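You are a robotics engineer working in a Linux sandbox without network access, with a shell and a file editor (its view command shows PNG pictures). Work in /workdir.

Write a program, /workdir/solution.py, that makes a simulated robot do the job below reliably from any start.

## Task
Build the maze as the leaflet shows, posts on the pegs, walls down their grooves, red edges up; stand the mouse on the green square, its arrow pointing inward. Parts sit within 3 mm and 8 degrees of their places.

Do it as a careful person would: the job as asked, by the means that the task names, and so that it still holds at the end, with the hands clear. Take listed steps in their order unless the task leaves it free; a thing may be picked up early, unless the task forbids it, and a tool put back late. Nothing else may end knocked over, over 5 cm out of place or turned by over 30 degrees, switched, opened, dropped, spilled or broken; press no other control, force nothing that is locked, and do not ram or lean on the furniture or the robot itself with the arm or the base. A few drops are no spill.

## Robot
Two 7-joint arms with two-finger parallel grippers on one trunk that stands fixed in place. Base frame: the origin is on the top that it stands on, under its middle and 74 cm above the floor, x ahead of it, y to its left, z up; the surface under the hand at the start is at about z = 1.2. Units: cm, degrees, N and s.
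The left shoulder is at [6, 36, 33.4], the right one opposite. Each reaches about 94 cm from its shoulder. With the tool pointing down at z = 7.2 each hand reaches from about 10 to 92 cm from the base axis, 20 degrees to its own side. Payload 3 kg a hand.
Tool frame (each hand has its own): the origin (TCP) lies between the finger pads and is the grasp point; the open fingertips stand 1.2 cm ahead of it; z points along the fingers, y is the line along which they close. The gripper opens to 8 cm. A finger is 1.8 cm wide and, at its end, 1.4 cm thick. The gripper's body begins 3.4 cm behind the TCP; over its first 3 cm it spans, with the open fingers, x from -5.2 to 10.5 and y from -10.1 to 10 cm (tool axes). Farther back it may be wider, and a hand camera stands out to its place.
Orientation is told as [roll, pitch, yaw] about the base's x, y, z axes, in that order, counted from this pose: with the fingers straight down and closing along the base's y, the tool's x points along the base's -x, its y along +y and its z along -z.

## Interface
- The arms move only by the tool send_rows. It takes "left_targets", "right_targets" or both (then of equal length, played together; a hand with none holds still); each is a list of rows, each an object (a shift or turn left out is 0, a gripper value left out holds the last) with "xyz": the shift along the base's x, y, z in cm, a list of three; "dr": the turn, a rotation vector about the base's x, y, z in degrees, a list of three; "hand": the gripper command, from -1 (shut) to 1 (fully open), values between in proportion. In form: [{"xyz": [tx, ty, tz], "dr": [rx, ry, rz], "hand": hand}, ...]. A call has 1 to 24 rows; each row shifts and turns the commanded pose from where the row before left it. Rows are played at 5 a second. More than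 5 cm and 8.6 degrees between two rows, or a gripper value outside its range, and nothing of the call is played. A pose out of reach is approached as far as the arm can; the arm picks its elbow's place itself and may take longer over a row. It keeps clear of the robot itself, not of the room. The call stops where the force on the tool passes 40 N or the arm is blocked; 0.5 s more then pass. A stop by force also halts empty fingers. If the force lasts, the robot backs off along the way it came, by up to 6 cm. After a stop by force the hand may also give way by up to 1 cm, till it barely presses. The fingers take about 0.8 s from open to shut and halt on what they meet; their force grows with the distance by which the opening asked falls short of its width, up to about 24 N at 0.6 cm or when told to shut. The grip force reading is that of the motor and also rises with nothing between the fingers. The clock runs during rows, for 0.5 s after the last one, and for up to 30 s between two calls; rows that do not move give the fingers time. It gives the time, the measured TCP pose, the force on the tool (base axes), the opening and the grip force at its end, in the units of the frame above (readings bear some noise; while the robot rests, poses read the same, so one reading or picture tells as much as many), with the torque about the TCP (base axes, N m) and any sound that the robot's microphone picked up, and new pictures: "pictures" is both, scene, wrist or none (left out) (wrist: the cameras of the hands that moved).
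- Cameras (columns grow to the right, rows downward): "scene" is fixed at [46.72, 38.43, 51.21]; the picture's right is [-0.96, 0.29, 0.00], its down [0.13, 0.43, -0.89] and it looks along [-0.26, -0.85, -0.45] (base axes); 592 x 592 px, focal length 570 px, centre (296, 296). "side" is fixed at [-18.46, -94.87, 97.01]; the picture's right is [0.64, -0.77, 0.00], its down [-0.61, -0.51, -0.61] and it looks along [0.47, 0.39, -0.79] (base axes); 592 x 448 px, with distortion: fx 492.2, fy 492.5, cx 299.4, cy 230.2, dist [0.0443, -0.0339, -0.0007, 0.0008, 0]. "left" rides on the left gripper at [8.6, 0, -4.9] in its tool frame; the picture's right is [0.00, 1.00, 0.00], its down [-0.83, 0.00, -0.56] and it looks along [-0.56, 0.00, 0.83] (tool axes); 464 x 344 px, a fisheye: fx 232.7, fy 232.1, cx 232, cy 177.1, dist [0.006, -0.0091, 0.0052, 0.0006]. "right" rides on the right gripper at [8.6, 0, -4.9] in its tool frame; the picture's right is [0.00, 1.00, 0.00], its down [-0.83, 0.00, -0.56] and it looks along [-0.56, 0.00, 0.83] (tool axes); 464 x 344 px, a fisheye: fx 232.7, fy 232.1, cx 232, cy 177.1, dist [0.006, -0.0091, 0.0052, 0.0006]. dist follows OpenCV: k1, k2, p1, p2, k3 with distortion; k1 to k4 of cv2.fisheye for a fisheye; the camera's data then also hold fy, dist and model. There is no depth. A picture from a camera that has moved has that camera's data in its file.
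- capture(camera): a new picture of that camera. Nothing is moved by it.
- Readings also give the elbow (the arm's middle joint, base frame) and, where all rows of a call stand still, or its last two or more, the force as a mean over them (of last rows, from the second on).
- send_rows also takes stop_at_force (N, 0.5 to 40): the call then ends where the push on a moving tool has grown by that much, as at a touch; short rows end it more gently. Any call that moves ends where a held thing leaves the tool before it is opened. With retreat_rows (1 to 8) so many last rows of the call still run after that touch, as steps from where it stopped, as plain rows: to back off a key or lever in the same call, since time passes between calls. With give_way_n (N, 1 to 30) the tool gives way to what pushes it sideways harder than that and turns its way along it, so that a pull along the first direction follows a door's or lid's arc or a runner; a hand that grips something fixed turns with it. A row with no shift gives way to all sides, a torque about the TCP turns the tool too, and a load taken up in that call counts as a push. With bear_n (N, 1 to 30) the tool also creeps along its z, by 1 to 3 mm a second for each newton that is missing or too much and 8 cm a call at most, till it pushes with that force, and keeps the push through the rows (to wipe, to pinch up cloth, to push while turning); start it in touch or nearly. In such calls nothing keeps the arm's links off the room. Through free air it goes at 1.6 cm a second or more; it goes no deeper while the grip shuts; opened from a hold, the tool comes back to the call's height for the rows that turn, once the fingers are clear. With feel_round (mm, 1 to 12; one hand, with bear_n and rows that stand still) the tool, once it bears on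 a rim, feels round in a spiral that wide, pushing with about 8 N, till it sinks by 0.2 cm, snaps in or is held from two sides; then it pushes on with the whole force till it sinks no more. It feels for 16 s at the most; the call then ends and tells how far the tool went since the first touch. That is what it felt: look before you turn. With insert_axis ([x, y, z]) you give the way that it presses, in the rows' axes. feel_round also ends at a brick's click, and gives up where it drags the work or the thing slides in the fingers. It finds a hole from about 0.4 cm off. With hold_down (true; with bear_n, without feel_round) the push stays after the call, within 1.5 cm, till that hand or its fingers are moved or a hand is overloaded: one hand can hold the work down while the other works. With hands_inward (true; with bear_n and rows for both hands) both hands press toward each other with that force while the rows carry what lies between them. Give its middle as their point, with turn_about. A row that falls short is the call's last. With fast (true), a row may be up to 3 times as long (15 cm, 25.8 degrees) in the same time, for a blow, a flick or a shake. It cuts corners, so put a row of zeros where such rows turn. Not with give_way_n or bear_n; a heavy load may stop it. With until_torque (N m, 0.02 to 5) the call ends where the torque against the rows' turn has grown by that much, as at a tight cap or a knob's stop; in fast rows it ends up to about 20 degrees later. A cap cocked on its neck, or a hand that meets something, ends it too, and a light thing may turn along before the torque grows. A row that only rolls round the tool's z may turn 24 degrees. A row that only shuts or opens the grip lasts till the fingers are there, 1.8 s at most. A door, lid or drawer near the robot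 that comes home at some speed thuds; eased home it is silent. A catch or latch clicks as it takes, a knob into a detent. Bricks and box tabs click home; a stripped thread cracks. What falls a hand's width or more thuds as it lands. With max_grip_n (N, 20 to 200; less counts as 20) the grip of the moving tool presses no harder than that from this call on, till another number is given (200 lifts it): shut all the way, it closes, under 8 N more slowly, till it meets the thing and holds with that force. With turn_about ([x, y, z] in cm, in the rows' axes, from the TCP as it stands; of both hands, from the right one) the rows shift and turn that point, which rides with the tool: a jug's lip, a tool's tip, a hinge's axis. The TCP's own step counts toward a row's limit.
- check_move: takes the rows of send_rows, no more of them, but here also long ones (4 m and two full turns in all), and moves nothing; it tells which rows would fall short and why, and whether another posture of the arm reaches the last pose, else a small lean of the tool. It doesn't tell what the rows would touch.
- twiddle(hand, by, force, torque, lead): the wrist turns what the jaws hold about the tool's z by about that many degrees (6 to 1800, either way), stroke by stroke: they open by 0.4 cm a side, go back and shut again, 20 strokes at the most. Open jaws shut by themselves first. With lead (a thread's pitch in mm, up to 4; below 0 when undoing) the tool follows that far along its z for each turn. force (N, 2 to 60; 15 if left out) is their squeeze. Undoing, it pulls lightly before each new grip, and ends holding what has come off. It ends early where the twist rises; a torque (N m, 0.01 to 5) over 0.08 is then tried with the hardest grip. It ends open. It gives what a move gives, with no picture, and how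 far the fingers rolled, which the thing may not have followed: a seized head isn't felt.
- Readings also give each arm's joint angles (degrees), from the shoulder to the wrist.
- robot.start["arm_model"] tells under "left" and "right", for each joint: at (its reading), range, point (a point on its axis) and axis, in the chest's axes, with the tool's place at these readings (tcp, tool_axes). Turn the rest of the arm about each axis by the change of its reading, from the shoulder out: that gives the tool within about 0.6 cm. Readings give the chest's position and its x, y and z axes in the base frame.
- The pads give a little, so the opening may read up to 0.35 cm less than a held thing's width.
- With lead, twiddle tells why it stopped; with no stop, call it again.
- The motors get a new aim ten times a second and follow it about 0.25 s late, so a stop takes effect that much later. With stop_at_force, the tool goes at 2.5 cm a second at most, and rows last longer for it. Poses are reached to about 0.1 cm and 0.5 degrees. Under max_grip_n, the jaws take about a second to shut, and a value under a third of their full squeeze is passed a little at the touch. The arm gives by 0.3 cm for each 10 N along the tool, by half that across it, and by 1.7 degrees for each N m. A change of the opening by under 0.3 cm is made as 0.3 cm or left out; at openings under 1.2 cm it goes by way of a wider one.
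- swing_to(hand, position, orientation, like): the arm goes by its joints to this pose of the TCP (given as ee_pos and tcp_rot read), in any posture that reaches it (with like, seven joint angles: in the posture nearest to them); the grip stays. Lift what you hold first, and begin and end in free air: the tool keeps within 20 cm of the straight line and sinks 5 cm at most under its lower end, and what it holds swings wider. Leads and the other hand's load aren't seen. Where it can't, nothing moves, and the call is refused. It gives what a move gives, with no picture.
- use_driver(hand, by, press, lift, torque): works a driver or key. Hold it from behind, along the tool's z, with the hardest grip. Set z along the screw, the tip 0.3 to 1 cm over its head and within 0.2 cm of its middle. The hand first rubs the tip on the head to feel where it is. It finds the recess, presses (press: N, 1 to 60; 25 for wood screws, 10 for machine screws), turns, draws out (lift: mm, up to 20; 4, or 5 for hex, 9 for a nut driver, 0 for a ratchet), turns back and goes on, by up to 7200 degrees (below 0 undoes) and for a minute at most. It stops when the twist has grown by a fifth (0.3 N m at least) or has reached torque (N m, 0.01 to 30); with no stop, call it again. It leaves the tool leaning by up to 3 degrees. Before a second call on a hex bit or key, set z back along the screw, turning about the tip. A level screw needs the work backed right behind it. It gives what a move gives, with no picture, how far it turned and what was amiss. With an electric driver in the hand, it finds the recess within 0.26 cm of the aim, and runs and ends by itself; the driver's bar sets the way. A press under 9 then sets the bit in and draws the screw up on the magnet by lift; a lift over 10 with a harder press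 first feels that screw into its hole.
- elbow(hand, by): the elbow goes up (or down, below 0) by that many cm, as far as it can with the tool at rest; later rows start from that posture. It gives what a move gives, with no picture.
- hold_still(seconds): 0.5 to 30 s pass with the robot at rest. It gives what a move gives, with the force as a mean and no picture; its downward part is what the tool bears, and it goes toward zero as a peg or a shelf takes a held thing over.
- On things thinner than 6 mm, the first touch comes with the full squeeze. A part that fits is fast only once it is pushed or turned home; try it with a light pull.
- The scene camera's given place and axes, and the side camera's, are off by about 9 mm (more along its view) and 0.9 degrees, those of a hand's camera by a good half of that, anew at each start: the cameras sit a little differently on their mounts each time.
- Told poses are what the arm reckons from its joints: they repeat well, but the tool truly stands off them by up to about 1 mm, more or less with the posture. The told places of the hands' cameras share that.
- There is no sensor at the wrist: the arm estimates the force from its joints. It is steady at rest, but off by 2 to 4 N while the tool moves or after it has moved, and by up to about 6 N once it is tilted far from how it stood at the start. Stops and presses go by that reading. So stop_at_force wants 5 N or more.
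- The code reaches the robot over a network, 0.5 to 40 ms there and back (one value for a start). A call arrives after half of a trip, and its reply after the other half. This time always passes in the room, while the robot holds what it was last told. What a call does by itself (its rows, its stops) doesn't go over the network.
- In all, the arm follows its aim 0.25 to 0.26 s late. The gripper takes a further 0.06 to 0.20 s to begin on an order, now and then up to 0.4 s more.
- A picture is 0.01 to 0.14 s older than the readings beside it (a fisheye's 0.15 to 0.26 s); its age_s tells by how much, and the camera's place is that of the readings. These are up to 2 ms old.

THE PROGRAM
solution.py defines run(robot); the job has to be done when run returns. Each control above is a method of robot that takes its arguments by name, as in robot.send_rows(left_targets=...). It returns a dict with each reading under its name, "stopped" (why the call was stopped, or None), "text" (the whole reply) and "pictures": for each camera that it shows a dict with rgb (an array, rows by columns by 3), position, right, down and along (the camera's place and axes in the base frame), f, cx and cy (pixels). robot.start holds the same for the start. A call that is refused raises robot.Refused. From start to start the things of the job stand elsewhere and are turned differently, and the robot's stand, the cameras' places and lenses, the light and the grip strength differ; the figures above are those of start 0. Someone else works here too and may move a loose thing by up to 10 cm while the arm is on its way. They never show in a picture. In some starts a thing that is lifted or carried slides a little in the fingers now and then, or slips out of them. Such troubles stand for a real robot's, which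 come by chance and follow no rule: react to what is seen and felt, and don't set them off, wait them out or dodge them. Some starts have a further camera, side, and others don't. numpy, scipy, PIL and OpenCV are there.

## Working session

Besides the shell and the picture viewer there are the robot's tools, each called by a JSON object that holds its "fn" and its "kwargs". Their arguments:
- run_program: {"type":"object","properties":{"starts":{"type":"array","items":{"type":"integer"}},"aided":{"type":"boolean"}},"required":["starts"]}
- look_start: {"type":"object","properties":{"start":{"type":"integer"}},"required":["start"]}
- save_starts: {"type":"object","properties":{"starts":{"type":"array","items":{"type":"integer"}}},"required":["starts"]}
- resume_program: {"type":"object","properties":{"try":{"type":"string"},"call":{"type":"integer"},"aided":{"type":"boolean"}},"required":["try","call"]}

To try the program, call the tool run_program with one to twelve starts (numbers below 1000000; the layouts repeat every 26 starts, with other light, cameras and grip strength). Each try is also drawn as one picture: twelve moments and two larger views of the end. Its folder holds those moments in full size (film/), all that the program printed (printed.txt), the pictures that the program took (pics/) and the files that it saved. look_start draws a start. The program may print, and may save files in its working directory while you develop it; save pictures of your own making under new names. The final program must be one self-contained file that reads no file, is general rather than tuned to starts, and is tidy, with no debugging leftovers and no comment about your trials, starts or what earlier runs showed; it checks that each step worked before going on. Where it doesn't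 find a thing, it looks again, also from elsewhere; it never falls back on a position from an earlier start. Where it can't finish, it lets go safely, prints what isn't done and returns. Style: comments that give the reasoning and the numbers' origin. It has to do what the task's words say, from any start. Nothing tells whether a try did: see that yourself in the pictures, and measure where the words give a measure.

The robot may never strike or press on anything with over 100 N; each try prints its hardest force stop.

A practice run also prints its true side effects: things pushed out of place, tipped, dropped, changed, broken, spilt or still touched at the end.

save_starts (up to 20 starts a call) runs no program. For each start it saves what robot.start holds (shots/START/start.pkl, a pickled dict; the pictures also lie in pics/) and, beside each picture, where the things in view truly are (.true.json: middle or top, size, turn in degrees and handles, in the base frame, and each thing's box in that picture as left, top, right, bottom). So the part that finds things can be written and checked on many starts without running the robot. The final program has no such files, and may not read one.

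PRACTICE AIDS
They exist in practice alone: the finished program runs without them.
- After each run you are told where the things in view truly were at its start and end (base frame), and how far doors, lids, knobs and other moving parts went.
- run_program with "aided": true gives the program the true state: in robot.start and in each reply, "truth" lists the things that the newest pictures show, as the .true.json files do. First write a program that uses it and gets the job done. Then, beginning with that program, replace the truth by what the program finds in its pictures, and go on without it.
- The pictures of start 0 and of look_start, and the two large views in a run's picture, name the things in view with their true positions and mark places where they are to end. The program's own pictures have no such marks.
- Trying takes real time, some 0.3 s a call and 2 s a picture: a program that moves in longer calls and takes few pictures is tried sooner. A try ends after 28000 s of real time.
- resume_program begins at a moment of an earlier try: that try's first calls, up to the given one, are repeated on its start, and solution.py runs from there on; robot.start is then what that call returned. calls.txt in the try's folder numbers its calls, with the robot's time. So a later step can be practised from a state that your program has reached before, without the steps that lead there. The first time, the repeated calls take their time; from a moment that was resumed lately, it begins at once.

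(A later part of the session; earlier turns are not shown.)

```bash
cd /workdir && cat src/10_geometry.py src/20_kit.py src/30_view.py
```

```text
import itertools

import cv2
import numpy as np
from scipy.spatial.transform import Rotation


# ---------------------------------------------------------------------------
# Poses: 4 x 4 matrices; lengths in cm, angles in degrees
# ---------------------------------------------------------------------------

def pose(rotation=np.eye(3), place=(0, 0, 0)):
    matrix = np.eye(4)
    matrix[:3, :3], matrix[:3, 3] = rotation, place
    return matrix


def shift(x=0.0, y=0.0, z=0.0):
    return pose(place=(x, y, z))


def turn(axis, angle):
    return pose(Rotation.from_euler(axis, angle, degrees=True).as_matrix())


def inv(matrix):
    return pose(matrix[:3, :3].T, -matrix[:3, :3].T @ matrix[:3, 3])


def apply(matrix, points):
    return np.asarray(points, float) @ matrix[:3, :3].T + matrix[:3, 3]


def twist(six):
    """The pose of a shift (3 numbers) and a rotation vector (3 numbers)."""
    return pose(Rotation.from_rotvec(six[3:], degrees=True).as_matrix(), six[:3])


def untwist(matrix):
    return np.r_[matrix[:3, 3], Rotation.from_matrix(matrix[:3, :3]).as_rotvec(degrees=True)]


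def flat(x, y, yaw, z=0.0):
    """An upright pose."""
    return shift(x, y, z) @ turn('z', yaw)


def yaw_of(matrix):
    return np.degrees(np.arctan2(matrix[1, 0], matrix[0, 0]))


def norm(vector):
    return np.linalg.norm(vector, axis=-1)


def apart(first, second):
    """The level distance between two poses."""
    return norm(first[:2, 3] - second[:2, 3])


DOWN = pose(np.diag([-1.0, 1.0, -1.0]))  # the tool at roll = pitch = yaw = 0


class Boxes:
    """A set of boxes, each given as (pose, lowest corner, highest corner)."""

    def __init__(self, boxes):
        self.list = list(boxes)
        frames = [inv(frame @ pose(place=np.add(low, high) / 2)) for frame, low, high in self.list]
        self.frames = np.reshape(frames, (-1, 4, 4))
        self.half = np.reshape([np.subtract(high, low) / 2 for _, low, high in self.list], (-1, 3))

    def _local(self, points):
        stacked = points @ self.frames[:, :3, :3].reshape(-1, 3).T
        return stacked.reshape(points.shape[:-1] + (-1, 3)) + self.frames[:, :3, 3]

    def distance(self, points):
        """From each point to the nearest box (below 0 inside one)."""
        beyond = np.abs(self._local(points)) - self.half
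        signed = norm(np.maximum(beyond, 0)) + np.minimum(beyond.max(-1), 0)
        return signed.min(-1, initial=np.inf)

    def hide(self, eye, points, grow):
        """Which points lie behind a box; a box that holds the point itself does not count."""
        start, end, half = self._local(eye), self._local(points), self.half + grow
        with np.errstate(divide='ignore', invalid='ignore'):
            first, second = (-half - start) / (end - start), (half - start) / (end - start)
        enter, leave = np.minimum(first, second).max(-1), np.maximum(first, second).min(-1)
        return ((enter < leave) & (leave > 0) & (leave < 1)).any(-1)


# ---------------------------------------------------------------------------
# The kit, as measured in calibrated close-ups
# ---------------------------------------------------------------------------
# A part's frame lies in the middle of its foot, z up, x along a wall or along
# the mouse's arrow. The board's frame lies on the table under its middle, with
# x away from the open side.

PITCH = 9.6       # from peg to peg
FLOOR = 1.2       # the board's top over the table
HEIGHT = 3.6      # of posts and walls
PEG = (0.25, 2.0)  # half width, height
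CAP = 0.16        # how far the red reaches down the sides
HALF = {'post': (0.8, 0.8), 'wall': (4.25, 0.5), 'mouse': (2.85, 2.3)}  # with tongues and wheels
TALL = {'post': HEIGHT, 'wall': HEIGHT, 'mouse': 2.1}
WALL_BODY = 3.9   # half length of a wall without its tongues
SQUARE = 3.9      # half side of the green and of the chequered square

# The leaflet's steps 2 to 6. A node is (column, row), counted as in its plan
# "from above": column 0 to 4 from the left, row 0 to 3 from the open side.
LEAFLET = [
    [('post', (column, row)) for row in (2, 1) for column in (1, 2, 3)],
    [('wall', (3, 2), (3, 3)), ('wall', (2, 2), (3, 2)), ('wall', (2, 1), (2, 2))],
    [('wall', (1, 1), (1, 2)), ('wall', (1, 0), (1, 1)), ('wall', (3, 1), (4, 1))],
    [('wall', (1, 0), (2, 0)), ('wall', (2, 0), (3, 0)), ('wall', (3, 0), (4, 0))],
    [('mouse', (0.5, 0.5))],
]
# What its step 1 shows as standing already: the rim's posts and three of its sides.
RIM = ([('post', (column, row)) for column in range(5) for row in range(4)
        if column in (0, 4) or row in (0, 3)]
       + [('wall', (column, 3), (column + 1, 3)) for column in range(4)]
       + [('wall', (column, row), (column, row + 1)) for column in (0, 4) for row in range(3)])
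GREEN_CELL, CHEQUERED_CELL = (0.5, 0.5), (3.5, 2.5)


def node(column, row):
    return np.array([(row - 1.5) * PITCH, (2 - column) * PITCH, FLOOR])


def seat(slot):
    """Where the part of a slot stands, in the board's frame."""
    ends = [node(*end) for end in slot[1:]]
    along = ends[-1] - ends[0]
    return pose(place=np.mean(ends, 0)) @ turn('z', np.degrees(np.arctan2(along[1], along[0])))


def box_of(kind, frame):
    half_x, half_y = HALF[kind]
    return frame, (-half_x, -half_y, 0), (half_x, half_y, TALL[kind])


RED, PRINT, PALE = range(3)  # the picture's channels: red, green or yellow, white
X, Y, Z, NONE = *np.eye(3), np.zeros(3)
EDGE = np.dtype([('point', float, 3), ('along', float, 3), ('out', float, 3),
                 ('front', float, 3), ('back', float, 3), ('channel', int)])


def edge(middle, along, offsets, out, front, back, channel):
    """Samples of an edge. The channel's value falls toward out; the edge shows
    where the face with normal front looks at the camera and back does not."""
    return np.array([(middle + offset * along, along, out, front, back, channel)
                     for offset in offsets], EDGE)


def moved(edges, frame):
    result = edges.copy()
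    result['point'] = apply(frame, edges['point'])
    for field in ('along', 'out', 'front', 'back'):
        result[field] = edges[field] @ frame[:3, :3].T
    return result


def sides(kind):
    """A part's four sides: normal, direction, distance, and where to sample
    them, clear of the corners, the grooves and the tongues."""
    for sign in (1, -1):
        if kind == 'post':
            legs = (-0.62, -0.5, -0.38, 0.38, 0.5, 0.62)
            yield sign * X, Y, HALF[kind][0], legs
            yield sign * Y, X, HALF[kind][1], legs
        else:
            yield sign * X, Y, WALL_BODY, (-0.36, -0.3, 0.3, 0.36)
            yield sign * Y, X, HALF[kind][1], np.linspace(-3.6, 3.6, 13)


def cap_edges(kind):
    """The outline of a part's red cap."""
    edges = []
    for normal, along, reach, offsets in sides(kind):
        top = normal * reach + HEIGHT * Z
        edges.append(edge(top, along, offsets, normal + Z, Z, normal, RED))
        edges.append(edge(top - CAP * Z, along, offsets, normal - Z, normal, NONE, RED))
    return np.concatenate(edges)


def body_edges(kind):
    """The outline of a part's white body: its foot and its upright corners."""
    edges = []
    for normal, along, reach, offsets in sides(kind):
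        edges.append(edge(normal * reach, along, offsets, normal - Z, normal, NONE, PALE))
        width = WALL_BODY if kind == 'wall' and along is X else HALF[kind][1]
        for side in (along, -along):
            edges.append(edge(normal * reach + side * width, Z, np.linspace(0.3, 3.0, 7),
                              normal + side, normal, side, PALE))
    return np.concatenate(edges)


def square_edges(middle, half, count):
    offsets = np.linspace(0.3 - half, half - 0.3, count)
    return [edge(middle + out * half, np.cross(Z, out), offsets, out, Z, NONE, PRINT)
            for out in (X, -X, Y, -Y)]


def board_edges():
    """The edges that are fixed to the board: the rim's caps and the printed squares."""
    edges = []
    for slot in RIM:
        cap = moved(cap_edges(slot[0]), seat(slot))
        neighbours = Boxes(box_of(other[0], seat(other)) for other in RIM if other != slot)
        edges.append(cap[neighbours.distance(cap['point']) > 0.11])
    edges += square_edges(node(*GREEN_CELL), SQUARE, 12)
    for i, j in itertools.product(range(4), repeat=2):
        if (i + j) % 2 == 0:
            middle = node(*CHEQUERED_CELL) + np.array([i - 1.5, j - 1.5, 0]) * SQUARE / 2
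            edges += square_edges(middle, SQUARE / 4, 3)
    return np.concatenate(edges)


CAP_EDGES = {kind: cap_edges(kind) for kind in ('post', 'wall')}
BODY_EDGES = {kind: body_edges(kind) for kind in ('post', 'wall')}
BOARD_EDGES = board_edges()


# ---------------------------------------------------------------------------
# Pictures of a hand's camera, and fitting edges to them
# ---------------------------------------------------------------------------

def camera_pose(picture):
    axes = np.array([picture['right'], picture['down'], picture['along']]).T
    return pose(Rotation.from_matrix(axes).as_matrix(), picture['position'])


def tint(rgb):
    """A channel that is 0 on wood and on all greys, high on red, low on green and yellow.

    Wood and greys span a plane in colour space, about 1.12 R - 2 G + 0.91 B = 0.
    It is fitted anew to follow the colour cast, and held near that by a weak pull."""
    usual = np.array([1.12, -2.0, 0.91]) / norm(np.array([1.12, -2.0, 0.91]))
    colours, normal = rgb[::3, ::3].reshape(-1, 3).astype(float), usual
    for _ in range(6):
        weight = 1 / (1 + (colours @ normal / 2.5) ** 2) ** 2
        moment = (colours.T * weight) @ colours + 2e4 * (np.eye(3) - np.outer(usual, usual))
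        normal = np.linalg.eigh(moment)[1][:, 0]
    return (rgb @ (normal * -2 / normal[1])).astype(np.float32)


class View:
    """A fisheye picture with the pose of the tool that took it."""

    def __init__(self, picture, tool, mount, opening):
        self.rgb, self.tool, self.mount, self.opening = picture['rgb'], tool, mount, opening
        self.focal = np.array([picture['f'], picture['fy']])
        self.centre = np.array([picture['cx'], picture['cy']])
        self.lens = np.r_[picture['dist'][::-1], 1]
        red = tint(self.rgb)
        self.channels = {RED: red, PRINT: -red, PALE: self.rgb[..., 2].astype(np.float32)}
        # The image circle leaves the corners black.
        self.lit = cv2.erode(cv2.morphologyEx((self.rgb.max(2) > 6).astype(np.uint8), cv2.MORPH_CLOSE,
                                              np.ones((9, 9))), np.ones((7, 7)))

    @property
    def camera(self):
        return self.tool @ self.mount

    def pixels(self, points):
        """Where points, given in the camera's frame, show."""
        across = np.hypot(points[..., 0], points[..., 1]) + 1e-12
        angle = np.arctan2(across, points[..., 2])
        bent = angle * np.polyval(self.lens, np.minimum(angle, 1.3) ** 2) / across
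        return points[..., :2] * bent[..., None] * self.focal + self.centre

    def project(self, points):
        return self.pixels(apply(inv(self.camera), points))

    @staticmethod
    def sample(image, pixels):
        pixels = pixels.astype(np.float32)
        return cv2.remap(image, pixels[..., 0], pixels[..., 1], cv2.INTER_LINEAR)

    def fingers(self):
        """The fingers as boxes; they thicken from 1.4 cm at the pad to 2.6 cm at the root."""
        return [(self.tool @ turn('z', side), (-1.0, self.opening / 2, low), (1.0, self.opening / 2 + thick, high))
                for side in (0, 180) for low, high, thick in ((-0.6, 1.2, 1.4), (-3.4, -0.6, 2.6))]

    def trace(self, edges, frame, reach, blockers=()):
        """Looks for the edges of a thing at frame, up to reach pixels to either side.

        Returns the samples found, as (points in the thing's frame, pixels, normals
        in the picture), and how many should have shown."""
        to_camera = inv(self.camera) @ frame
        seen = moved(edges, to_camera)
        points = seen['point']
        keep = ((points * seen['front']).sum(1) < 0) & ((points * seen['back']).sum(1) >= 0) & (points[:, 2] > 0)
        keep &= ~Boxes(self.fingers() + list(blockers)).hide(self.camera[:3, 3], apply(frame, edges['point']), 0.12)
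        at = self.pixels(points)
        along = self.pixels(points + 0.01 * seen['along']) - at
        normal = np.c_[-along[:, 1], along[:, 0]] / (norm(along)[:, None] + 1e-12)
        normal *= np.sign(((self.pixels(points + 0.01 * seen['out']) - at) * normal).sum(1))[:, None]
        steps = np.arange(-reach - 2, reach + 2.01, 0.25)
        lines = at[:, None] + steps[:, None] * normal[:, None]
        keep &= self.sample(self.lit, lines).all(1)
        if not keep.any():
            return (np.zeros((0, 3)), np.zeros((0, 2)), np.zeros((0, 2))), 0
        edges, at, normal, lines = edges[keep], at[keep], normal[keep], lines[keep]
        profile = np.choose(edges['channel'][:, None],
                            [self.sample(self.channels[key], lines) for key in (RED, PRINT, PALE)])
        # The steepest fall, nearer ones preferred; then the centre of the fall round it.
        fall, middles = np.maximum(-np.diff(profile), 0), (steps[1:] + steps[:-1]) / 2
        smooth = cv2.GaussianBlur(fall, (9, 1), 2) * np.exp(-0.5 * (middles / reach) ** 2)
        found = middles[np.where(np.abs(middles) <= reach, smooth, 0).argmax(1)]
        for _ in range(3):
            weight = fall * np.clip(4.5 - 2 * np.abs(middles - found[:, None]), 0, 1)
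            found = (weight * middles).sum(1) / (weight.sum(1) + 1e-6)
        # The grain is under 2 grey levels; the kit's edges fall by 30 and more.
        good = (weight.sum(1) > 16) & (np.abs(found) < reach)
        return (edges['point'][good], (at + found[:, None] * normal)[good], normal[good]), len(edges)

    def misses(self, traced, to_camera):
        """By how many pixels the traced samples miss, with the thing at this pose in the camera's frame."""
        points, pixels, normals = traced
        return ((self.pixels(apply(to_camera, points)) - pixels) * normals).sum(1)


def solve(misses, start, spread, scale):
    """Robust least squares: misses(x) in pixels, good to about scale; x is
    expected within spread of 0."""
    x, spread = np.array(start, float), np.asarray(spread, float)
    for _ in range(5):
        miss = misses(x)
        slope = np.array([(misses(x + step) - miss) / 1e-3 for step in np.eye(len(x)) * 1e-3])
        weight = 1 / (1 + (miss / scale) ** 2) ** 2 / scale ** 2
        x -= np.linalg.solve((slope * weight) @ slope.T + np.diag(spread ** -2.0),
                             (slope * weight) @ miss + x / spread ** 2)
    return x


def fit(view, edges, frame, spread, reaches, blockers=()):
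    """Moves a thing from frame, by about spread at the most along and about its
    own axes, till its edges meet the picture's. Returns its pose and the share
    of the edge samples that then lie within 0.7 pixels."""
    to_camera, x = inv(view.camera) @ frame, np.zeros(6)
    for reach in reaches:
        traced, due = view.trace(edges, frame @ twist(x), reach, blockers)
        x = solve(lambda x: view.misses(traced, to_camera @ twist(x)), x, spread, max(0.4, reach / 2.5))
    hits = np.abs(view.misses(traced, to_camera @ twist(x))) < 0.7
    return frame @ twist(x), hits.sum() / max(due, 8)
```

```bash
cd /workdir && cat src/40_arm.py src/50_room.py; cat dev/kin.py dev/lib.py dev/truth.py dev/show.py
```

```text
# ---------------------------------------------------------------------------
# An arm: its joints, its shape and its moves
# ---------------------------------------------------------------------------

class Failed(Exception):
    """A step did not work; the text says which."""


def about(axis, angles):
    """Rotation matrices about y or z for an array of angles in radians."""
    cos, sin, zero = np.cos(angles), np.sin(angles), np.zeros_like(angles)
    rows = ([cos, -sin, zero, sin, cos, zero, zero, zero, zero + 1] if axis == 'z' else
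            [cos, zero, sin, zero, zero + 1, zero, -sin, zero, cos])
    return np.stack(rows, -1).reshape(-1, 3, 3)


def balls(xs, ys, zs, radius):
    return [(x, y, z, radius) for x in xs for y in ys for z in zs]


# The hand as balls (x, y, z, radius) in the tool's frame, from pictures of one hand by the other.
HAND = np.array(
    balls((-1.9, 1.9), np.linspace(-9.7, 9.7, 11), (-3.8,), 0.4)   # the body's lower edges
    + balls((0,), np.linspace(-8, 8, 7), (-5.7, -8.6), 2.3)        # the body
    + balls((-5.1,), (-1.2, 1.2), (-4.7, -7.8), 0.4)               # the box on its back
    + [(9.3, 0, -6.2, 2.2), (5.5, 0, -7.6, 1.2)]                   # the camera on its stalk
    + [(0, 0, -13.5, 4.6), (0, -6.3, -13.5, 2.6), (0, 0, -19, 4.6), (0, 0, -23, 4.6)])  # the wrist


def finger_balls(opening):
    result = []
    for sign in (1, -1):
        for z, thick in ((1.0, 0.2), (1.0, 1.2), (-0.6, 0.2), (-0.6, 1.2), (-1.6, 1.8), (-2.6, 2.35)):
            result += balls((-0.7, 0, 0.7), (sign * (opening / 2 + thick),), (z,), 0.2)
    return np.array(result)


def part_balls(kind, frame):
    """A held part as balls; frame is its pose in the tool's frame."""
    (half_x, half_y), radius = HALF[kind], 0.3
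    result = np.array(balls(np.linspace(radius - half_x, half_x - radius, 2 + int(half_x)),
                            (radius - half_y, half_y - radius), (radius, TALL[kind] - radius), radius))
    result[:, :3] = apply(frame, result[:, :3])
    return result


class Arm:
    # Link lengths, as robot.start['arm_model'] tells them: shoulder to elbow, the
    # elbow's offset, elbow to wrist, the wrist's offset, wrist to TCP.
    UPPER, CROOK, FORE, OFFSET, HAND_LENGTH = 31.6, 8.25, 38.4, 8.8, 20.7
    # The balls of links(): wrist (2), forearm (4), elbow (3), upper arm (2), shoulder (2).
    LINK_RADII = np.array([4.8, 4.5, 3.5, 3.5, 6, 6, 5.7, 5.7, 5.7, 6, 6, 5.8, 5.8])

    def __init__(self, robot, side):
        self.robot, self.side, self.reading = robot, side, robot.start
        model = robot.start['arm_model'][side]
        self.shoulder = np.add(robot.start['chest position'], model['point'][0])
        self.range = np.array(model['range'])
        # The left arm counts its joints 1, 3, 5 and 7 the other way round.
        self.sense = np.where(np.arange(7) % 2, 1, np.sign(model['axis'][0][2]))
        self.told_mount = inv(self.tool) @ camera_pose(robot.start['pictures'][side])
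        self.mount = self.told_mount  # until the camera is calibrated
        self.held = None              # (kind, pose in the tool's frame)

    # -- readings --

    @property
    def tool(self):
        return (pose(place=self.reading[self.side + '_ee_pos'])
                @ turn('xyz', self.reading[self.side + '_tcp_rot']) @ DOWN)

    @property
    def joints(self):
        return np.array(self.reading[self.side + '_joint angles'])

    @property
    def opening(self):
        return self.reading[self.side + '_grip_width']

    # -- kinematics --

    def links(self, postures):
        """For rows of joint angles: the tool's poses and the middles of the links' balls."""
        q = np.radians(np.atleast_2d(postures) * self.sense).T
        root = about('z', q[0])
        upper = root @ about('y', q[1]) @ about('z', q[2])
        fore = upper @ about('y', q[3])
        wrist = fore @ about('z', q[4])
        hand = wrist @ about('y', q[5])
        elbow = self.shoulder + upper @ [self.CROOK, 0, self.UPPER]
        centre = elbow + fore @ [-self.CROOK, 0, self.FORE]
        tools = np.tile(np.eye(4), (q.shape[1], 1, 1))
        tools[:, :3, :3] = hand @ about('z', q[6])
        tools[:, :3, 3] = centre + hand @ [-self.OFFSET, 0, self.HAND_LENGTH]
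        middles = ([centre + wrist @ at for at in ([0, 0, 0], [0, 7, 0], [0, 8, -9], [0, 6, -16], [0, 0, -24], [0, 0, -32])]
                   + [elbow + upper @ [0, y, 0] for y in (0, -5.5, 5.5)]
                   + [self.shoulder + upper @ [0, 0, z] for z in (22, 12)]
                   + [self.shoulder + root @ [0, y, 0] for y in (-7, 7)])
        return tools, np.stack(middles, 1)

    def postures(self, tool):
        """All postures that reach a pose, one for each degree of joint 7 and each branch."""
        q7 = np.radians(np.arange(*self.range[6]) * self.sense[6])
        hand = tool[:3, :3] @ about('z', -q7)
        back = np.einsum('nji,nj->ni', hand, self.shoulder - tool[:3, 3]) + [-self.OFFSET, 0, self.HAND_LENGTH]
        upper, fore = np.hypot(self.CROOK, self.UPPER), np.hypot(self.CROOK, self.FORE)
        found = []
        with np.errstate(invalid='ignore'):
            # The distance from wrist to shoulder sets the elbow, its direction joints 5 and 6.
            q4 = (np.arccos((norm(back) ** 2 - upper ** 2 - fore ** 2) / (2 * upper * fore))
                  + np.arctan2(self.CROOK, self.UPPER) + np.arctan2(self.CROOK, self.FORE))
            seen = -(about('y', -q4) @ [self.CROOK, 0, self.UPPER] + [-self.CROOK, 0, self.FORE])
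            lean = np.arcsin(-back[:, 1] / seen[:, 0])
            for q5, side in itertools.product((lean, np.pi - lean), (1, -1)):
                q6 = np.arctan2(seen[:, 0] * np.cos(q5), seen[:, 2]) - np.arctan2(back[:, 0], back[:, 2])
                rest = hand @ about('y', -q6) @ about('z', -q5) @ about('y', -q4)
                found.append(np.c_[np.arctan2(side * rest[:, 1, 2], side * rest[:, 0, 2]), side * np.arccos(rest[:, 2, 2]),
                                   np.arctan2(side * rest[:, 2, 1], -side * rest[:, 2, 0]), q4, q5, q6, q7])
            found = np.degrees(np.vstack(found)) * self.sense
            found[:, :6] = (found[:, :6] + 180) % 360 - 180
            # The elbow is straight at 27 degrees.
            return found[(self.play(found).min(1) > 1.5) & (found[:, 3] > 35)]

    def play(self, postures):
        """How far each joint is from its ends."""
        return np.minimum(postures - self.range[:, 0], self.range[:, 1] - postures)

    # -- moves --

    def rows_to(self, target, stride):
        """Rows along the straight line from the measured pose to target."""
        tool = self.tool
        way, swing = target[:3, 3] - tool[:3, 3], untwist(target @ inv(tool))[3:]
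        count = int(np.ceil(max(norm(way) / stride, norm(swing) / min(8, 5 * stride), 1)))
        return [{'xyz': (way / count).tolist(), 'dr': (swing / count).tolist()}] * count

    def play_rows(self, rows, **options):
        for first in range(0, len(rows), 24):
            self.reading = self.robot.send_rows(**{self.side + '_targets': rows[first:first + 24]}, **options)
            log('rows', self) #DEV
            if self.reading['stopped']:
                return False
        return True

    def can_reach(self, *targets):
        """Whether the robot itself finds the straight moves through these poses clear."""
        rows, last = [], self.tool
        for target in targets:
            rows.append({'xyz': (target[:3, 3] - last[:3, 3]).tolist(), 'dr': untwist(target @ inv(last))[3:].tolist()})
            last = target
        text = self.robot.check_move(**{self.side + '_targets': rows})['text']
        if 'short' in text: note('check_move:', text) #DEV
        return 'short' not in text

    def move(self, target, stride=2.0, **options):
        """A straight move; tells whether it got there."""
        return (self.play_rows(self.rows_to(target, stride), **options)
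                and norm(self.tool[:3, 3] - target[:3, 3]) < 0.5)

    def settle(self, target, within=0.015):
        """Moves on till the readings meet target: a single move leaves up to 0.1 cm and 0.5 degrees."""
        for _ in range(6):
            if norm(self.tool[:3, 3] - target[:3, 3]) < within and norm(untwist(inv(self.tool) @ target)[3:]) < 10 * within:
                break
            if not self.move(target, 1.0):
                raise Failed('the hand was held up in free air')

    def swing(self, posture):
        tool = self.links(posture)[0][0]
        angles = Rotation.from_matrix((tool @ DOWN)[:3, :3]).as_euler('xyz', degrees=True)
        try:
            self.reading = self.robot.swing_to(hand=self.side, position=tool[:3, 3].tolist(),
                                               orientation=angles.tolist(), like=list(map(float, posture)))
        except self.robot.Refused as refusal:
            raise Failed(f'the {self.side} arm refused a swing: {refusal}')
        log('swing %s' % np.round(posture - self.joints), self) #DEV
        if self.reading['stopped'] or norm(self.tool[:3, 3] - tool[:3, 3]) > 1:
            raise Failed(f'the {self.side} arm was stopped in a swing: {self.reading["stopped"]}')

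    def jaws(self, opening):
        self.play_rows([{'hand': float(np.clip(opening / 4 - 1, -1, 1))}])

    def look(self):
        """A picture at rest: it is up to 0.26 s old, and the arm follows its aim as late."""
        self.reading = self.robot.hold_still(seconds=0.5)
        picture = self.robot.capture(camera=self.side)['pictures'][self.side]
        view = View(picture, camera_pose(picture) @ inv(self.told_mount), self.mount, self.opening)
        keep(view, picture, self) #DEV
        return view


# ---------------------------------------------------------------------------
# What is in the way, and ways round it
# ---------------------------------------------------------------------------

# The robot's camera mast (foot, clamp and leaning pole) and the back of an arm's base.
MAST = [(np.eye(4), (-5, -5, 0), (5, 5, 5)), (np.eye(4), (-10, -3, 5), (8, 3, 9)),
        (shift(z=9) @ turn('y', -10), (-2.5, -2.5, 0), (2.5, 2.5, 90))]
BASE_BACK = (-15.5, -9.5, 0), (-4, 9.5, 7)
# The board is screwed to a bench that stands in a corner of the room.
BENCH_BACK, BENCH_END = 39.0, -62.0  # from the board's middle
# The leaflet leans back by 30 degrees; its frame lies in the middle of its lower edge.
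LEAFLET_LEAN, LEAFLET_HALF, LEAFLET_LENGTH = 30.0, 21.5, 30.0
LEAFLET_FOOT = 18.0  # behind the board's middle, give or take a few cm


class Loose:
    """A part that is not built in yet."""

    def __init__(self, kind, frame):
        self.kind, self.frame = kind, frame


class Room:
    """What is known to be where."""

    def __init__(self, arms):
        self.arms = arms
        self.board = None
        self.leaflet = None
        self.built = {}  # slot: its part's pose in the board's frame
        self.loose = []

    def things(self, without=None):
        """The board and all parts as boxes."""
        if self.board is None:
            return []
        half_x, half_y = 1.5 * PITCH + 1, 2 * PITCH + 1
        boxes = [(self.board, (-half_x, -half_y, 0), (half_x, half_y, FLOOR))]
        boxes += [box_of(slot[0], self.board @ seat(slot)) for slot in RIM + list(self.built) if slot != without]
        boxes += [(self.board @ seat(slot), (-PEG[0], -PEG[0], 0), (PEG[0], PEG[0], PEG[1])) for slot in LEAFLET[0]]
        return boxes + [box_of(part.kind, part.frame) for part in self.loose if part is not without]

    def easel(self):
        """The leaflet's stand as a box; as wide as it may be while its place is not known."""
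        frame, half = self.leaflet, LEAFLET_HALF
        if frame is None:
            frame, half = ((shift(x=52), 200) if self.board is None else
                           (self.board @ shift(x=LEAFLET_FOOT - 1), LEAFLET_HALF + 6))
        return frame @ turn('y', LEAFLET_LEAN), (0, -half, 0), (16, half, LEAFLET_LENGTH)

    def parked(self, arm):
        """A high posture, turned to the arm's own side as far as the room's wall lets it."""
        options = np.array([[q1, -25, 0, 120, 0, 85, np.clip(q1, -45, 0)] for q1 in range(-70, 1, 10)], float)
        end = -50 if self.board is None else self.board[1, 3] + BENCH_END
        return options[np.argmax(arm.links(options)[0][:, 1, 3] > end + 15)]


class Space:
    """The free space of one arm, with the other in a given posture.

    Gaps are what is left beyond a margin: 1 cm to the robot itself, the room's
    walls and the leaflet (whose shapes are known to about half of that)."""
    MARGIN = 1.0

    def __init__(self, room, arm, other_posture, without=None):
        self.room, self.arm = room, arm
        other = next(each for each in room.arms if each is not arm)
        tools, middles = other.links(other_posture)
        self.other = (np.vstack([middles[0], apply(tools[0], [(0, -6, -5), (0, 6, -5), (9, 0, -6), (0, 0, -14), (0, 0, -22)])]),
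                      np.r_[Arm.LINK_RADII, 7, 7, 3, 7, 5])
        self.fixed = Boxes(MAST + [room.easel()] + [(shift(*each.shoulder[:2]), *BASE_BACK) for each in room.arms])
        self.things = Boxes(room.things(without))

    def _gap(self, points, radii):
        gap = np.minimum(self.fixed.distance(points), (norm(points[..., None, :] - self.other[0]) - self.other[1]).min(-1))
        for arm in self.room.arms:
            # An arm's base is a column of 5.7 cm radius that widens to 7.5 cm at its foot.
            across = norm(points[..., :2] - arm.shoulder[:2]) - np.maximum(7.5 - 0.2 * points[..., 2], 5.7)
            over = points[..., 2] - arm.shoulder[2]
            gap = np.minimum(gap, np.where(over > 0, np.hypot(np.maximum(across, 0), over), across))
        if self.room.board is not None:
            x, y = self.room.board[:2, 3]
            gap = np.minimum(gap, np.minimum(x + BENCH_BACK - points[..., 0], points[..., 1] - y - BENCH_END))
        return (gap - radii).min(-1) - self.MARGIN

    def hand_gaps(self, tools, shape):
        """For poses of the tool: the gaps of these balls to the big things, and to the table and the parts."""
        points = np.einsum('nij,kj->nki', tools[:, :3, :3], shape[:, :3]) + tools[:, None, :3, 3]
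        low = points[..., 2] - shape[:, 3]
        near = low < FLOOR + HEIGHT + 4
        low[near] = np.minimum(low, 4)[near].clip(max=self.things.distance(points[near]) - np.broadcast_to(shape[:, 3], near.shape)[near])
        return self._gap(points, shape[:, 3]), low.min(-1)

    def link_gaps(self, postures):
        """The gaps of the arm's links, and of its wrist and hand to its own shoulder."""
        tools, middles = self.arm.links(postures)
        radii = Arm.LINK_RADII
        gap = np.minimum(self._gap(middles[:, :10], radii[:10]), (middles[:, :10, 2] - radii[:10]).min(1) - 7)
        hand = np.einsum('nij,kj->nki', tools[:, :3, :3], HAND[-24:, :3]) + tools[:, None, :3, 3]
        front, front_radii = np.concatenate([middles[:, :3], hand], 1), np.r_[radii[:3], HAND[-24:, 3]]
        own = norm(front[:, :, None] - middles[:, None, 10:]) - front_radii[:, None] - radii[10:]
        return np.minimum(gap, own.min((1, 2)) - self.MARGIN)

    def postures(self, tool):
        """The clear postures at a pose, and how awkward each is (about 1 for each fault)."""
        postures = self.arm.postures(tool)
        gap = self.link_gaps(postures) if len(postures) else np.zeros(0)
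        postures, gap = postures[gap > 0], gap[gap > 0]
        middles = self.arm.links(postures)[1]
        plane = np.cross(middles[:, 0] - self.arm.shoulder, Z)
        elbow_out = np.abs(((middles[:, 6] - self.arm.shoulder) * plane).sum(1)) / norm(plane)
        return postures, ((np.maximum(1 - self.arm.play(postures) / 15, 0) ** 2).sum(1) + elbow_out / 40
                          + np.maximum(1 - gap / 3, 0) + np.maximum(55 - postures[:, 3], 0) / 15
                          + np.maximum(30 - middles[:, 6, 2], 0) / 5 + (np.abs(postures[:, 4]) > 120))

    def descent(self, tools, shape, least=0.15):
        """For a line of poses from the lowest up: how awkward they are, and the
        postures at the highest from which the arm can follow them, best first."""
        big, small = self.hand_gaps(np.array(tools), shape)
        if big.min() < 0 or small.min() < least:
            return np.inf, []
        postures, cost = self.postures(tools[0])
        for tool in tools[1:]:
            if not len(postures):
                return np.inf, []
            higher, higher_cost = self.postures(tool)
            change = np.abs(higher[:, None] - postures).max(-1)
            total = np.where(change < 30, np.maximum(cost, higher_cost[:, None]) + change / 100, np.inf).min(1)
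            postures, cost = higher[total < np.inf], total[total < np.inf]
        if not len(postures):
            return np.inf, []
        order = np.argsort(cost)
        order = order[cost[order] < cost.min() + 0.5]
        return cost.min() + max(1 - big.min() / 2, 0) + max(1 - small.min() / 0.6, 0), postures[order]

    def route(self, start, goal, shape):
        """Postures through which the arm swings clear from start to goal, or None.

        swing_to goes straight by the joints as long as the tool keeps within 20 cm of
        its line and sinks less than 5 cm, so longer legs are cut in halves."""
        def gaps(postures):
            big, small = self.hand_gaps(self.arm.links(postures)[0], shape)
            return np.minimum(big, self.link_gaps(postures)), small

        def line(first, last):
            return np.linspace(first, last, 3 + int(np.abs(last - first).max() / 3))

        def clear(first, last):
            big, small = gaps(line(first, last))
            return big.min() > min(ends[0].min(), 2) - 0.3 and small.min() > min(ends[1].min(), 3) - 0.3

        def legs(first, last):
            places = self.arm.links(line(first, last))[0][:, :3, 3]
            astray = norm(places - np.linspace(places[0], places[-1], len(places))).max()
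            if astray < 16 and places[:, 2].min() > min(places[0, 2], places[-1, 2]) - 3:
                return [last]
            return legs(first, (first + last) / 2) + legs((first + last) / 2, last)

        ends = gaps(np.array([start, goal]))
        if clear(start, goal):
            return legs(start, goal)
        dice = np.random.default_rng(0)
        for spread, count in itertools.product((8, 16, 30, 50), (1, 2)):
            for _ in range(40):
                vias = np.linspace(start, goal, count + 2)[1:-1] + dice.normal(0, spread, 7) + dice.normal(0, spread / 2, (count, 7))
                path = [start, *np.clip(vias, self.arm.range[:, 0] + 8, self.arm.range[:, 1] - 8), goal]
                if np.min(path, 0)[3] > 35 and gaps(np.array(path[1:-1]))[0].min() > 1 and all(map(clear, path, path[1:])):
                    return sum(map(legs, path, path[1:]), [])
        return None
import numpy as np
def rz(a):
    a=np.asarray(a,float); c,s=np.cos(a),np.sin(a); o=np.zeros_like(c)
    return np.stack([c,-s,o,s,c,o,o,o,o+1],-1).reshape(a.shape+(3,3))
def ry(a):
    a=np.asarray(a,float); c,s=np.cos(a),np.sin(a); o=np.zeros_like(c)
    return np.stack([c,o,s,o,o+1,o,-s,o,c],-1).reshape(a.shape+(3,3))
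def T(R): return np.swapaxes(R,-1,-2)
class Kin:
    U,E,F,W,H=31.6,8.25,38.4,8.8,20.7
    def __init__(s,side):
        s.S=np.array([6,36. if side=='left' else -36,33.4]); s.sg=np.array([-1,1,-1,1,-1,1,-1.]) if side=='left' else np.ones(7)
        s.rng=np.array([[-164.0, 164.0], [-99.0, 99.0], [-164.0, 164.0], [6.0, 174.0], [-164.0, 164.0], [-33.0, 179.0], [-209.0, 119.0]])
    def fk(s,q):
        q=np.radians(np.asarray(q)*s.sg).T
        R=rz(q[0])@ry(q[1])@rz(q[2]); e=s.S+R@[s.E,0,s.U]
        R=R@ry(q[3]); w=e+R@[-s.E,0,s.F]
        R=R@rz(q[4])@ry(q[5]); p=w+R@[-s.W,0,s.H]
        return p,R@rz(q[6]),e,w
    def ik(s,p,R,step=3):
        q7=np.radians(np.arange(s.rng[6,0],s.rng[6,1],step)*s.sg[6])
        R6=R@rz(-q7); w=p-R6@[-s.W,0,s.H]; v=np.einsum('nji,nj->ni',R6,s.S-w); d=np.linalg.norm(v,axis=1)
        a,b=np.hypot(s.E,s.U),np.hypot(s.E,s.F)
        with np.errstate(invalid='ignore'):
            q4=np.arccos((d*d-a*a-b*b)/(2*a*b))+np.arctan2(s.E,s.U)+np.arctan2(s.E,s.F)
            u=-(T(ry(q4))@[s.E,0,s.U]+[-s.E,0,s.F])
            out=[]
            for s5 in (1,-1):
                # rz(-q5) u = ry(q6) v
                q5=np.arcsin(-v[:,1]/u[:,0]); q5=q5 if s5>0 else np.pi-q5
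                q6=np.arctan2(u[:,0]*np.cos(q5),u[:,2])-np.arctan2(v[:,0],v[:,2])
                R3=R6@T(ry(q4)@rz(q5)@ry(q6))
                for s2 in (1,-1):
                    q2=s2*np.arccos(np.clip(R3[:,2,2],-1,1)); q1=np.arctan2(s2*R3[:,1,2],s2*R3[:,0,2]); q3=np.arctan2(s2*R3[:,2,1],-s2*R3[:,2,0])
                    out.append(np.degrees(np.c_[q1,q2,q3,q4,q5,q6,q7])*s.sg)
            q=np.vstack(out); q[:,:6]=(q[:,:6]+180)%360-180
            return q[((q>s.rng[:,0])&(q<s.rng[:,1])).all(1)]
import glob, pickle, numpy as np
from PIL import Image
def load(upto='99'):
    g={}
    exec(compile(''.join(open(f).read() for f in sorted(glob.glob('/workdir/src/*.py')) if f.split('/')[-1][:2]<=upto),'sol','exec'),g)
    return g
import numpy as np, glob, json
YC={0:-49,1:-39,2:-29,3:-39,4:-19,5:-29,6:1,7:-29,8:-39,9:1,10:-49,11:1,12:-29,13:-19,14:-39,15:-29,16:1,17:-19,18:-49,19:-29,20:-39,21:-49,22:-29,23:1,24:-39,25:-19}
def things(i):
    Tt={}
    for f in glob.glob(f'/workdir/shots/{i%26}/pics/*.true.json'):
        for t in json.load(open(f))['things']: Tt[(t['name'],tuple(t['centre']))]=t
    return [(t['name'].split()[1],t['centre'][0],t['centre'][1],t['yaw']) for t in Tt.values()]
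import sys,pickle,numpy as np,cv2
from PIL import Image
# show.py out scale cols flip files...
out,sc,cols,flip=sys.argv[1],float(sys.argv[2]),int(sys.argv[3]),int(sys.argv[4])
ims=[]
for f in sys.argv[5:]:
    crop=None
    if '@' in f: f,c=f.split('@'); crop=[int(x) for x in c.split(',')]
    if f.endswith('.pkl'):
        d=pickle.load(open(f,'rb')); im=d['pic']['rgb'] if 'pic' in d else d['rgb']
    else: im=np.array(Image.open(f).convert('RGB'))
    if crop: im=im[crop[1]:crop[3],crop[0]:crop[2]]
    if flip: im=im[::-1,::-1]
    im=cv2.resize(np.ascontiguousarray(im),None,fx=sc,fy=sc,interpolation=cv2.INTER_CUBIC)
    cv2.putText(im,f.split('/')[-1][:-4],(3,14),cv2.FONT_HERSHEY_SIMPLEX,0.5,(0,255,255),1)
    ims.append(im)
h=max(x.shape[0] for x in ims); w=max(x.shape[1] for x in ims)
rows=-(-len(ims)//cols)
M=np.zeros((h*rows,w*cols,3),np.uint8)
for j,x in enumerate(ims): M[(j//cols)*h:(j//cols)*h+x.shape[0],(j%cols)*w:(j%cols)*w+x.shape[1]]=x
Image.fromarray(M).save(out)
```

```bash
cd /workdir && cat dev/feas.py dev/geo3.py; cat solution.py; ls runs/006_start0 runs/005_start0
```

```text
import sys; sys.path.insert(0,'dev')
from lib import *; from truth import *
import time
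G=load('50'); globals().update(G)
class Rb: pass
def world(i):
    r=Rb(); r.start=pickle.load(open(f'shots/{i}/start.pkl','rb'))
    arms=[Arm(r,'right'),Arm(r,'left')]; room=Room(arms)
    room.board=flat(35.2,YC[i],0); room.leaflet=room.board@shift(18)
    room.loose=[Loose(k,flat(x,y,a+(90 if k=='mouse' else 0))) for k,x,y,a in things(i)]
    return room,arms
WID={'post':1.6,'wall':1.0,'mouse':2.6}
def grips(kind,level):
    out=[]
    tilts=[(0,12,24,-10),(0,12,24,36,48,-10,-22),(0,20,40,-15)][level]
    offs=[0] if kind!='wall' else [(0,1.8,-1.8),(0,1.8,-1.8,3,-3),(0,3,-3)][level]
    mis=[(0,0)] if level<2 else [(r,y) for r in (0,15,-15,26,-26) for y in (0,20,-20,40,-40)]
    for t in tilts:
        for o in offs:
            for r,y in mis:
                out.append((abs(t)/40+abs(o)/4+abs(r)/15+abs(y)/20,(t,o,r,y),shift(o,0,2.8 if kind!='mouse' else 2.35)@turn('z',y)@turn('x',r)@turn('y',t)@DOWN))
    return sorted(out,key=lambda g:g[0])
def best(room,arms,kind,frame,level,without,lifts=(0,4,9),op=1.0):
    b=(np.inf,)
    for arm,other in (arms,arms[::-1]):
        if norm(frame[:2,3]-arm.shoulder[:2])>100: continue
        sp=Space(room,arm,room.parked(other),without)
        for c,name,g in grips(kind,level):
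            if c>b[0]: break
            shape=np.vstack([HAND,finger_balls(WID[kind]+op+(abs(name[3])/20+abs(name[2])/20))])
            for fl in {'post':(0,90,180,270),'wall':(0,180),'mouse':(90,270)}[kind]:
                t=frame@turn('z',fl)@g
                cc,Q=sp.descent([shift(z=h)@t for h in lifts],shape)
                if cc+c<b[0]: b=(round(cc+c,2),arm.side,name,fl,Q[0].round().tolist())
    return b
if __name__=='__main__':
    t0=time.time()
    for i in range(26):
        room,arms=world(i)
        for p in room.loose:
            for level in range(3):
                b=best(room,arms,p.kind,p.frame,level,p)
                if b[0]<np.inf: break
            if level>0 or b[0]>2.8: print(i,p.kind,p.frame[:2,3],round(yaw_of(p.frame)),'level',level,b,flush=True)
    print(time.time()-t0)
import sys; sys.path.insert(0,'dev')
from lib import *
G=load('30'); globals().update(G)
from scipy.optimize import least_squares
R='runs/005_start0/'
D=[pickle.load(open(R+f's{n}.pkl','rb')) for n in [10,11,0,1,12,2,3,13,14,8,4,7,9,5]]
M0=pose(np.array([[0,1,0],[-.8277,0,-.5612],[-.5612,0,.8277]]).T,[8.58,0.09,-4.86]); M0[:3,:3]=Rotation.from_matrix(M0[:3,:3]).as_matrix()
M=M0@twist([-0.129,0.384,1.428,-0.06,-0.13,0.1])
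V=[View(d['pic'],camera_pose(d['pic'])@inv(M0),M,8) for d in D]
B=flat(36.379,-48.653,0)
blk=[box_of(s[0],B@seat(s)) for s in RIM]
for v in V:
    F,q=fit(v,BOARD_EDGES,B,[.2,.2,.2,.2,.2,.2],(3,2,2),blk); v.F=F
# geometry by linearised parameter changes
def build(g):
    G['PITCH'],G['HEIGHT'],G['SQUARE'],G['WALL_BODY']=g[0],g[1],g[2],g[3]
    G['CAP']={'post':g[4],'wall':g[5]}; G['HALF']={'post':(g[6],g[6]),'wall':(4.25,g[7])}
    return G['board_edges']()
g0=np.array([9.6,3.6,3.9,3.95,.16,.06,.8,.5]); E0=build(g0)
J=np.array([(build(g0+e*.01)['point']-E0['point'])/.01 for e in np.eye(8)]); build(g0)
key={tuple(np.round(p,4)):i for i,p in enumerate(E0['point'])}
obs=[]
for v in V:
    (P,px,n),due=v.trace(E0,v.F,2,blk); idx=np.array([key[tuple(np.round(p,4))] for p in P]); obs.append((idx,px,n))
def res(x,raw=False):
    P=E0['point']+np.tensordot(x[:8],J,1); r=[]
    for k,(v,(idx,px,n)) in enumerate(zip(V,obs)):
        r.append(v.misses((P[idx],px,n),inv(v.tool@M@twist(x[10:16]))@B@twist(np.r_[x[16:18],0,0,0,x[18]])@twist(x[19+6*k:25+6*k]))+x[8+E0['channel'][idx]])
    if raw: return r
    r=np.concatenate(r); r=np.sign(r)*np.sqrt(np.log1p((r/.3)**2))
    return np.r_[r,x[19:]/np.tile([.03,.03,.03,.05,.05,.05],len(V))]
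x=least_squares(res,np.zeros(19+6*len(V)),x_scale='jac',max_nfev=15).x
print(dict(zip('pitch height square wbody pcap wcap phalf whalf'.split(),np.round(g0+x[:8],3).tolist())),'bias px',x[8:10].round(3))
print(x[10:19].round(3))
for k,r in enumerate(res(x,True)): print(len(r),np.median(np.abs(r)).round(3),x[19+6*k:25+6*k].round(3))
import numpy as np
def rz(a):
    a=np.asarray(a,float); c,s=np.cos(a),np.sin(a); o=np.zeros_like(c)
    return np.stack([c,-s,o,s,c,o,o,o,o+1],-1).reshape(a.shape+(3,3))
def ry(a):
    a=np.asarray(a,float); c,s=np.cos(a),np.sin(a); o=np.zeros_like(c)
    return np.stack([c,o,s,o,o+1,o,-s,o,c],-1).reshape(a.shape+(3,3))
def T(R): return np.swapaxes(R,-1,-2)
class Kin:
    U,E,F,W,H=31.6,8.25,38.4,8.8,20.7
    def __init__(s,side):
        s.S=np.array([6,36. if side=='left' else -36,33.4]); s.sg=np.array([-1,1,-1,1,-1,1,-1.]) if side=='left' else np.ones(7)
        s.rng=np.array([[-164.0, 164.0], [-99.0, 99.0], [-164.0, 164.0], [6.0, 174.0], [-164.0, 164.0], [-33.0, 179.0], [-209.0, 119.0]])
    def fk(s,q):
        q=np.radians(np.asarray(q)*s.sg).T
        R=rz(q[0])@ry(q[1])@rz(q[2]); e=s.S+R@[s.E,0,s.U]
        R=R@ry(q[3]); w=e+R@[-s.E,0,s.F]
        R=R@rz(q[4])@ry(q[5]); p=w+R@[-s.W,0,s.H]
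        return p,R@rz(q[6]),e,w
    def ik(s,p,R,step=3):
        q7=np.radians(np.arange(s.rng[6,0],s.rng[6,1],step)*s.sg[6])
        R6=R@rz(-q7); w=p-R6@[-s.W,0,s.H]; v=np.einsum('nji,nj->ni',R6,s.S-w); d=np.linalg.norm(v,axis=1)
        a,b=np.hypot(s.E,s.U),np.hypot(s.E,s.F)
        with np.errstate(invalid='ignore'):
            q4=np.arccos((d*d-a*a-b*b)/(2*a*b))+np.arctan2(s.E,s.U)+np.arctan2(s.E,s.F)
            u=-(T(ry(q4))@[s.E,0,s.U]+[-s.E,0,s.F])
            out=[]
            for s5 in (1,-1):
                # rz(-q5) u = ry(q6) v
                q5=np.arcsin(-v[:,1]/u[:,0]); q5=q5 if s5>0 else np.pi-q5
                q6=np.arctan2(u[:,0]*np.cos(q5),u[:,2])-np.arctan2(v[:,0],v[:,2])
                R3=R6@T(ry(q4)@rz(q5)@ry(q6))
                for s2 in (1,-1):
                    q2=s2*np.arccos(np.clip(R3[:,2,2],-1,1)); q1=np.arctan2(s2*R3[:,1,2],s2*R3[:,0,2]); q3=np.arctan2(s2*R3[:,2,1],-s2*R3[:,2,0])
                    out.append(np.degrees(np.c_[q1,q2,q3,q4,q5,q6,q7])*s.sg)
            q=np.vstack(out); q[:,:6]=(q[:,:6]+180)%360-180
            return q[((q>s.rng[:,0])&(q<s.rng[:,1])).all(1)]
import numpy as np, pickle, cv2
from scipy.spatial.transform import Rotation as Rot
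R0=np.diag([-1.,1,-1])
def rpy(r,p,y): return Rot.from_euler('xyz',[r,p,y],degrees=True).as_matrix()@R0
class A:
    def __init__(s,robot,side):
        s.r=robot; s.side=side; s.last=robot.start; s.n=0
        s.p=np.array(s.last[side+'_ee_pos']); s.R=rpy(*s.last[side+'_tcp_rot'])
    def meas(s): return np.array(s.last[s.side+'_ee_pos']), rpy(*s.last[s.side+'_tcp_rot'])
    def go(s,p=None,R=None,hand=None,step=4.0,pic=None,**kw):
        p=s.p if p is None else np.array(p,float); R=s.R if R is None else R
        d=p-s.p; rv=Rot.from_matrix(R@s.R.T).as_rotvec(degrees=True)
        n=int(max(1,np.ceil(np.linalg.norm(d)/step),np.ceil(np.linalg.norm(rv)/8)))
        row={'xyz':(d/n).tolist(),'dr':(rv/n).tolist()}
        if hand is not None: row['hand']=hand
        while n>0:
            k=min(n,24); n-=k
            a={s.side+'_targets':[row]*k}
            if pic and n==0: a['pictures']=pic
            s.last=s.r.send_rows(**a,**kw)
            if s.last['stopped']: print('STOP',s.last['stopped']); break
        s.p,s.R=p,R
        if s.last['stopped']: s.p,s.R=s.meas()
        elif np.linalg.norm(s.meas()[0]-p)>.5: print(s.last['text']); raise RuntimeError('short')
        L=s.last
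        print('go',np.round(p,2),'->',L[s.side+'_ee_pos'],L[s.side+'_tcp_rot'],'F',L[s.side+'_wrist_force'],'w',L[s.side+'_grip_width'],L[s.side+'_finger_force'],'j',L[s.side+'_joint angles'],'t',L['t'])
        return L
    def shot(s,name):
        s.last=s.r.hold_still(seconds=0.6)
        r=s.r.capture(camera=s.side)
        pickle.dump({'pic':r['pictures'][s.side],'last':{k:v for k,v in s.last.items() if k!='pictures'},'cap':{k:v for k,v in r.items() if k!='pictures'}},open(f'{name}.pkl','wb'))
        return r

    def check(s,p,R):
        d=np.array(p)-s.p; rv=Rot.from_matrix(R@s.R.T).as_rotvec(degrees=True)
        return s.r.check_move(**{s.side+'_targets':[{'xyz':d.tolist(),'dr':rv.tolist()}]})
def swing(a,p,R):
    k=Kin(a.side); Q=k.ik(np.array(p,float),R); q0=np.array(a.last[a.side+'_joint angles'])
    m=np.minimum(Q-k.rng[:,0],k.rng[:,1]-Q).min(1); e=k.fk(Q)[2]
    c=np.abs(Q-q0).sum(1)/100-np.minimum(m,15)/5-e[:,2]/10
    q=Q[c.argmin()]
    a.last=a.r.swing_to(hand=a.side,position=list(map(float,p)),orientation=Rot.from_matrix(R@R0.T).as_euler('xyz',degrees=True).tolist(),like=q.tolist())
    a.p,a.R=np.array(p,float),R
    print('swing',np.round(q,1),a.last[a.side+'_joint angles'],a.last['t'],a.last['stopped'])
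def grip(a,w):
    a.last=a.r.send_rows(**{a.side+'_targets':[{'hand':w/4-1}]}); print('grip',w,a.last[a.side+'_grip_width'],a.last[a.side+'_finger_force'],a.last['t'])
def run(robot):
    a=A(robot,'right'); l=A(robot,'left')
    Rl=Rot.from_euler('x',-56,degrees=True).as_matrix()@rpy(0,0,-90)
    swing(l,[45,10,32],Rl)
    swing(a,[45,-10,25],rpy(0,0,0)); l.shot('h0')
    swing(a,[45,-10,25],rpy(0,0,-90)); l.shot('h1')
    a.go([45,-3,28]); l.shot('h2')
    grip(a,1.6); l.shot('h3'); a.shot('h3r')
    grip(a,3)
    swing(a,[51.6,-80,14],rpy(0,0,-19))
    a.go([51.6,-80,6]); a.shot('p0'); a.go([51.6,-80,2.7],step=1); a.shot('p1'); grip(a,0); a.shot('p2'); a.go([51.6,-80,14]); a.shot('p3')
    swing(a,[45,-1,29],rpy(0,0,-90)); l.shot('p4'); a.shot('p5')
    swing(a,[45,-1,28],Rot.from_euler('x',80,degrees=True).as_matrix()@rpy(0,0,90)); l.shot('p6')
    a.go([45,3,27]); l.shot('p7')
    a.go([45,-5,28]); 
    swing(a,[51.6,-80,14],rpy(0,0,-19)); a.go([51.6,-80,2.7],step=1); grip(a,3); a.go([51.6,-80,14])
    swing(a,[31.6,-79.3,14],rpy(0,0,-105)); a.go([31.6,-79.3,2.7],step=2); a.shot('w0'); grip(a,0); a.shot('w1'); a.go([31.6,-79.3,14]); a.shot('w2')
    swing(a,[45,-1,29],rpy(0,0,0)); l.shot('w3')
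    a.go([45,-3,29],rpy(0,0,-90)); a.go([45,0,29]); l.shot('w4')
runs/005_start0:
calls.txt
film
film.png
pics
printed.txt
s0.pkl
s1.pkl
s10.pkl
s11.pkl
s12.pkl
s13.pkl
s14.pkl
s2.pkl
s3.pkl
s4.pkl
s5.pkl
s7.pkl
s8.pkl
s9.pkl
solution.py

runs/006_start0:
calls.txt
film
film.png
h0.pkl
h1.pkl
h2.pkl
h3.pkl
h3r.pkl
p0.pkl
p1.pkl
p2.pkl
p3.pkl
p4.pkl
p5.pkl
pics
printed.txt
solution.py
```

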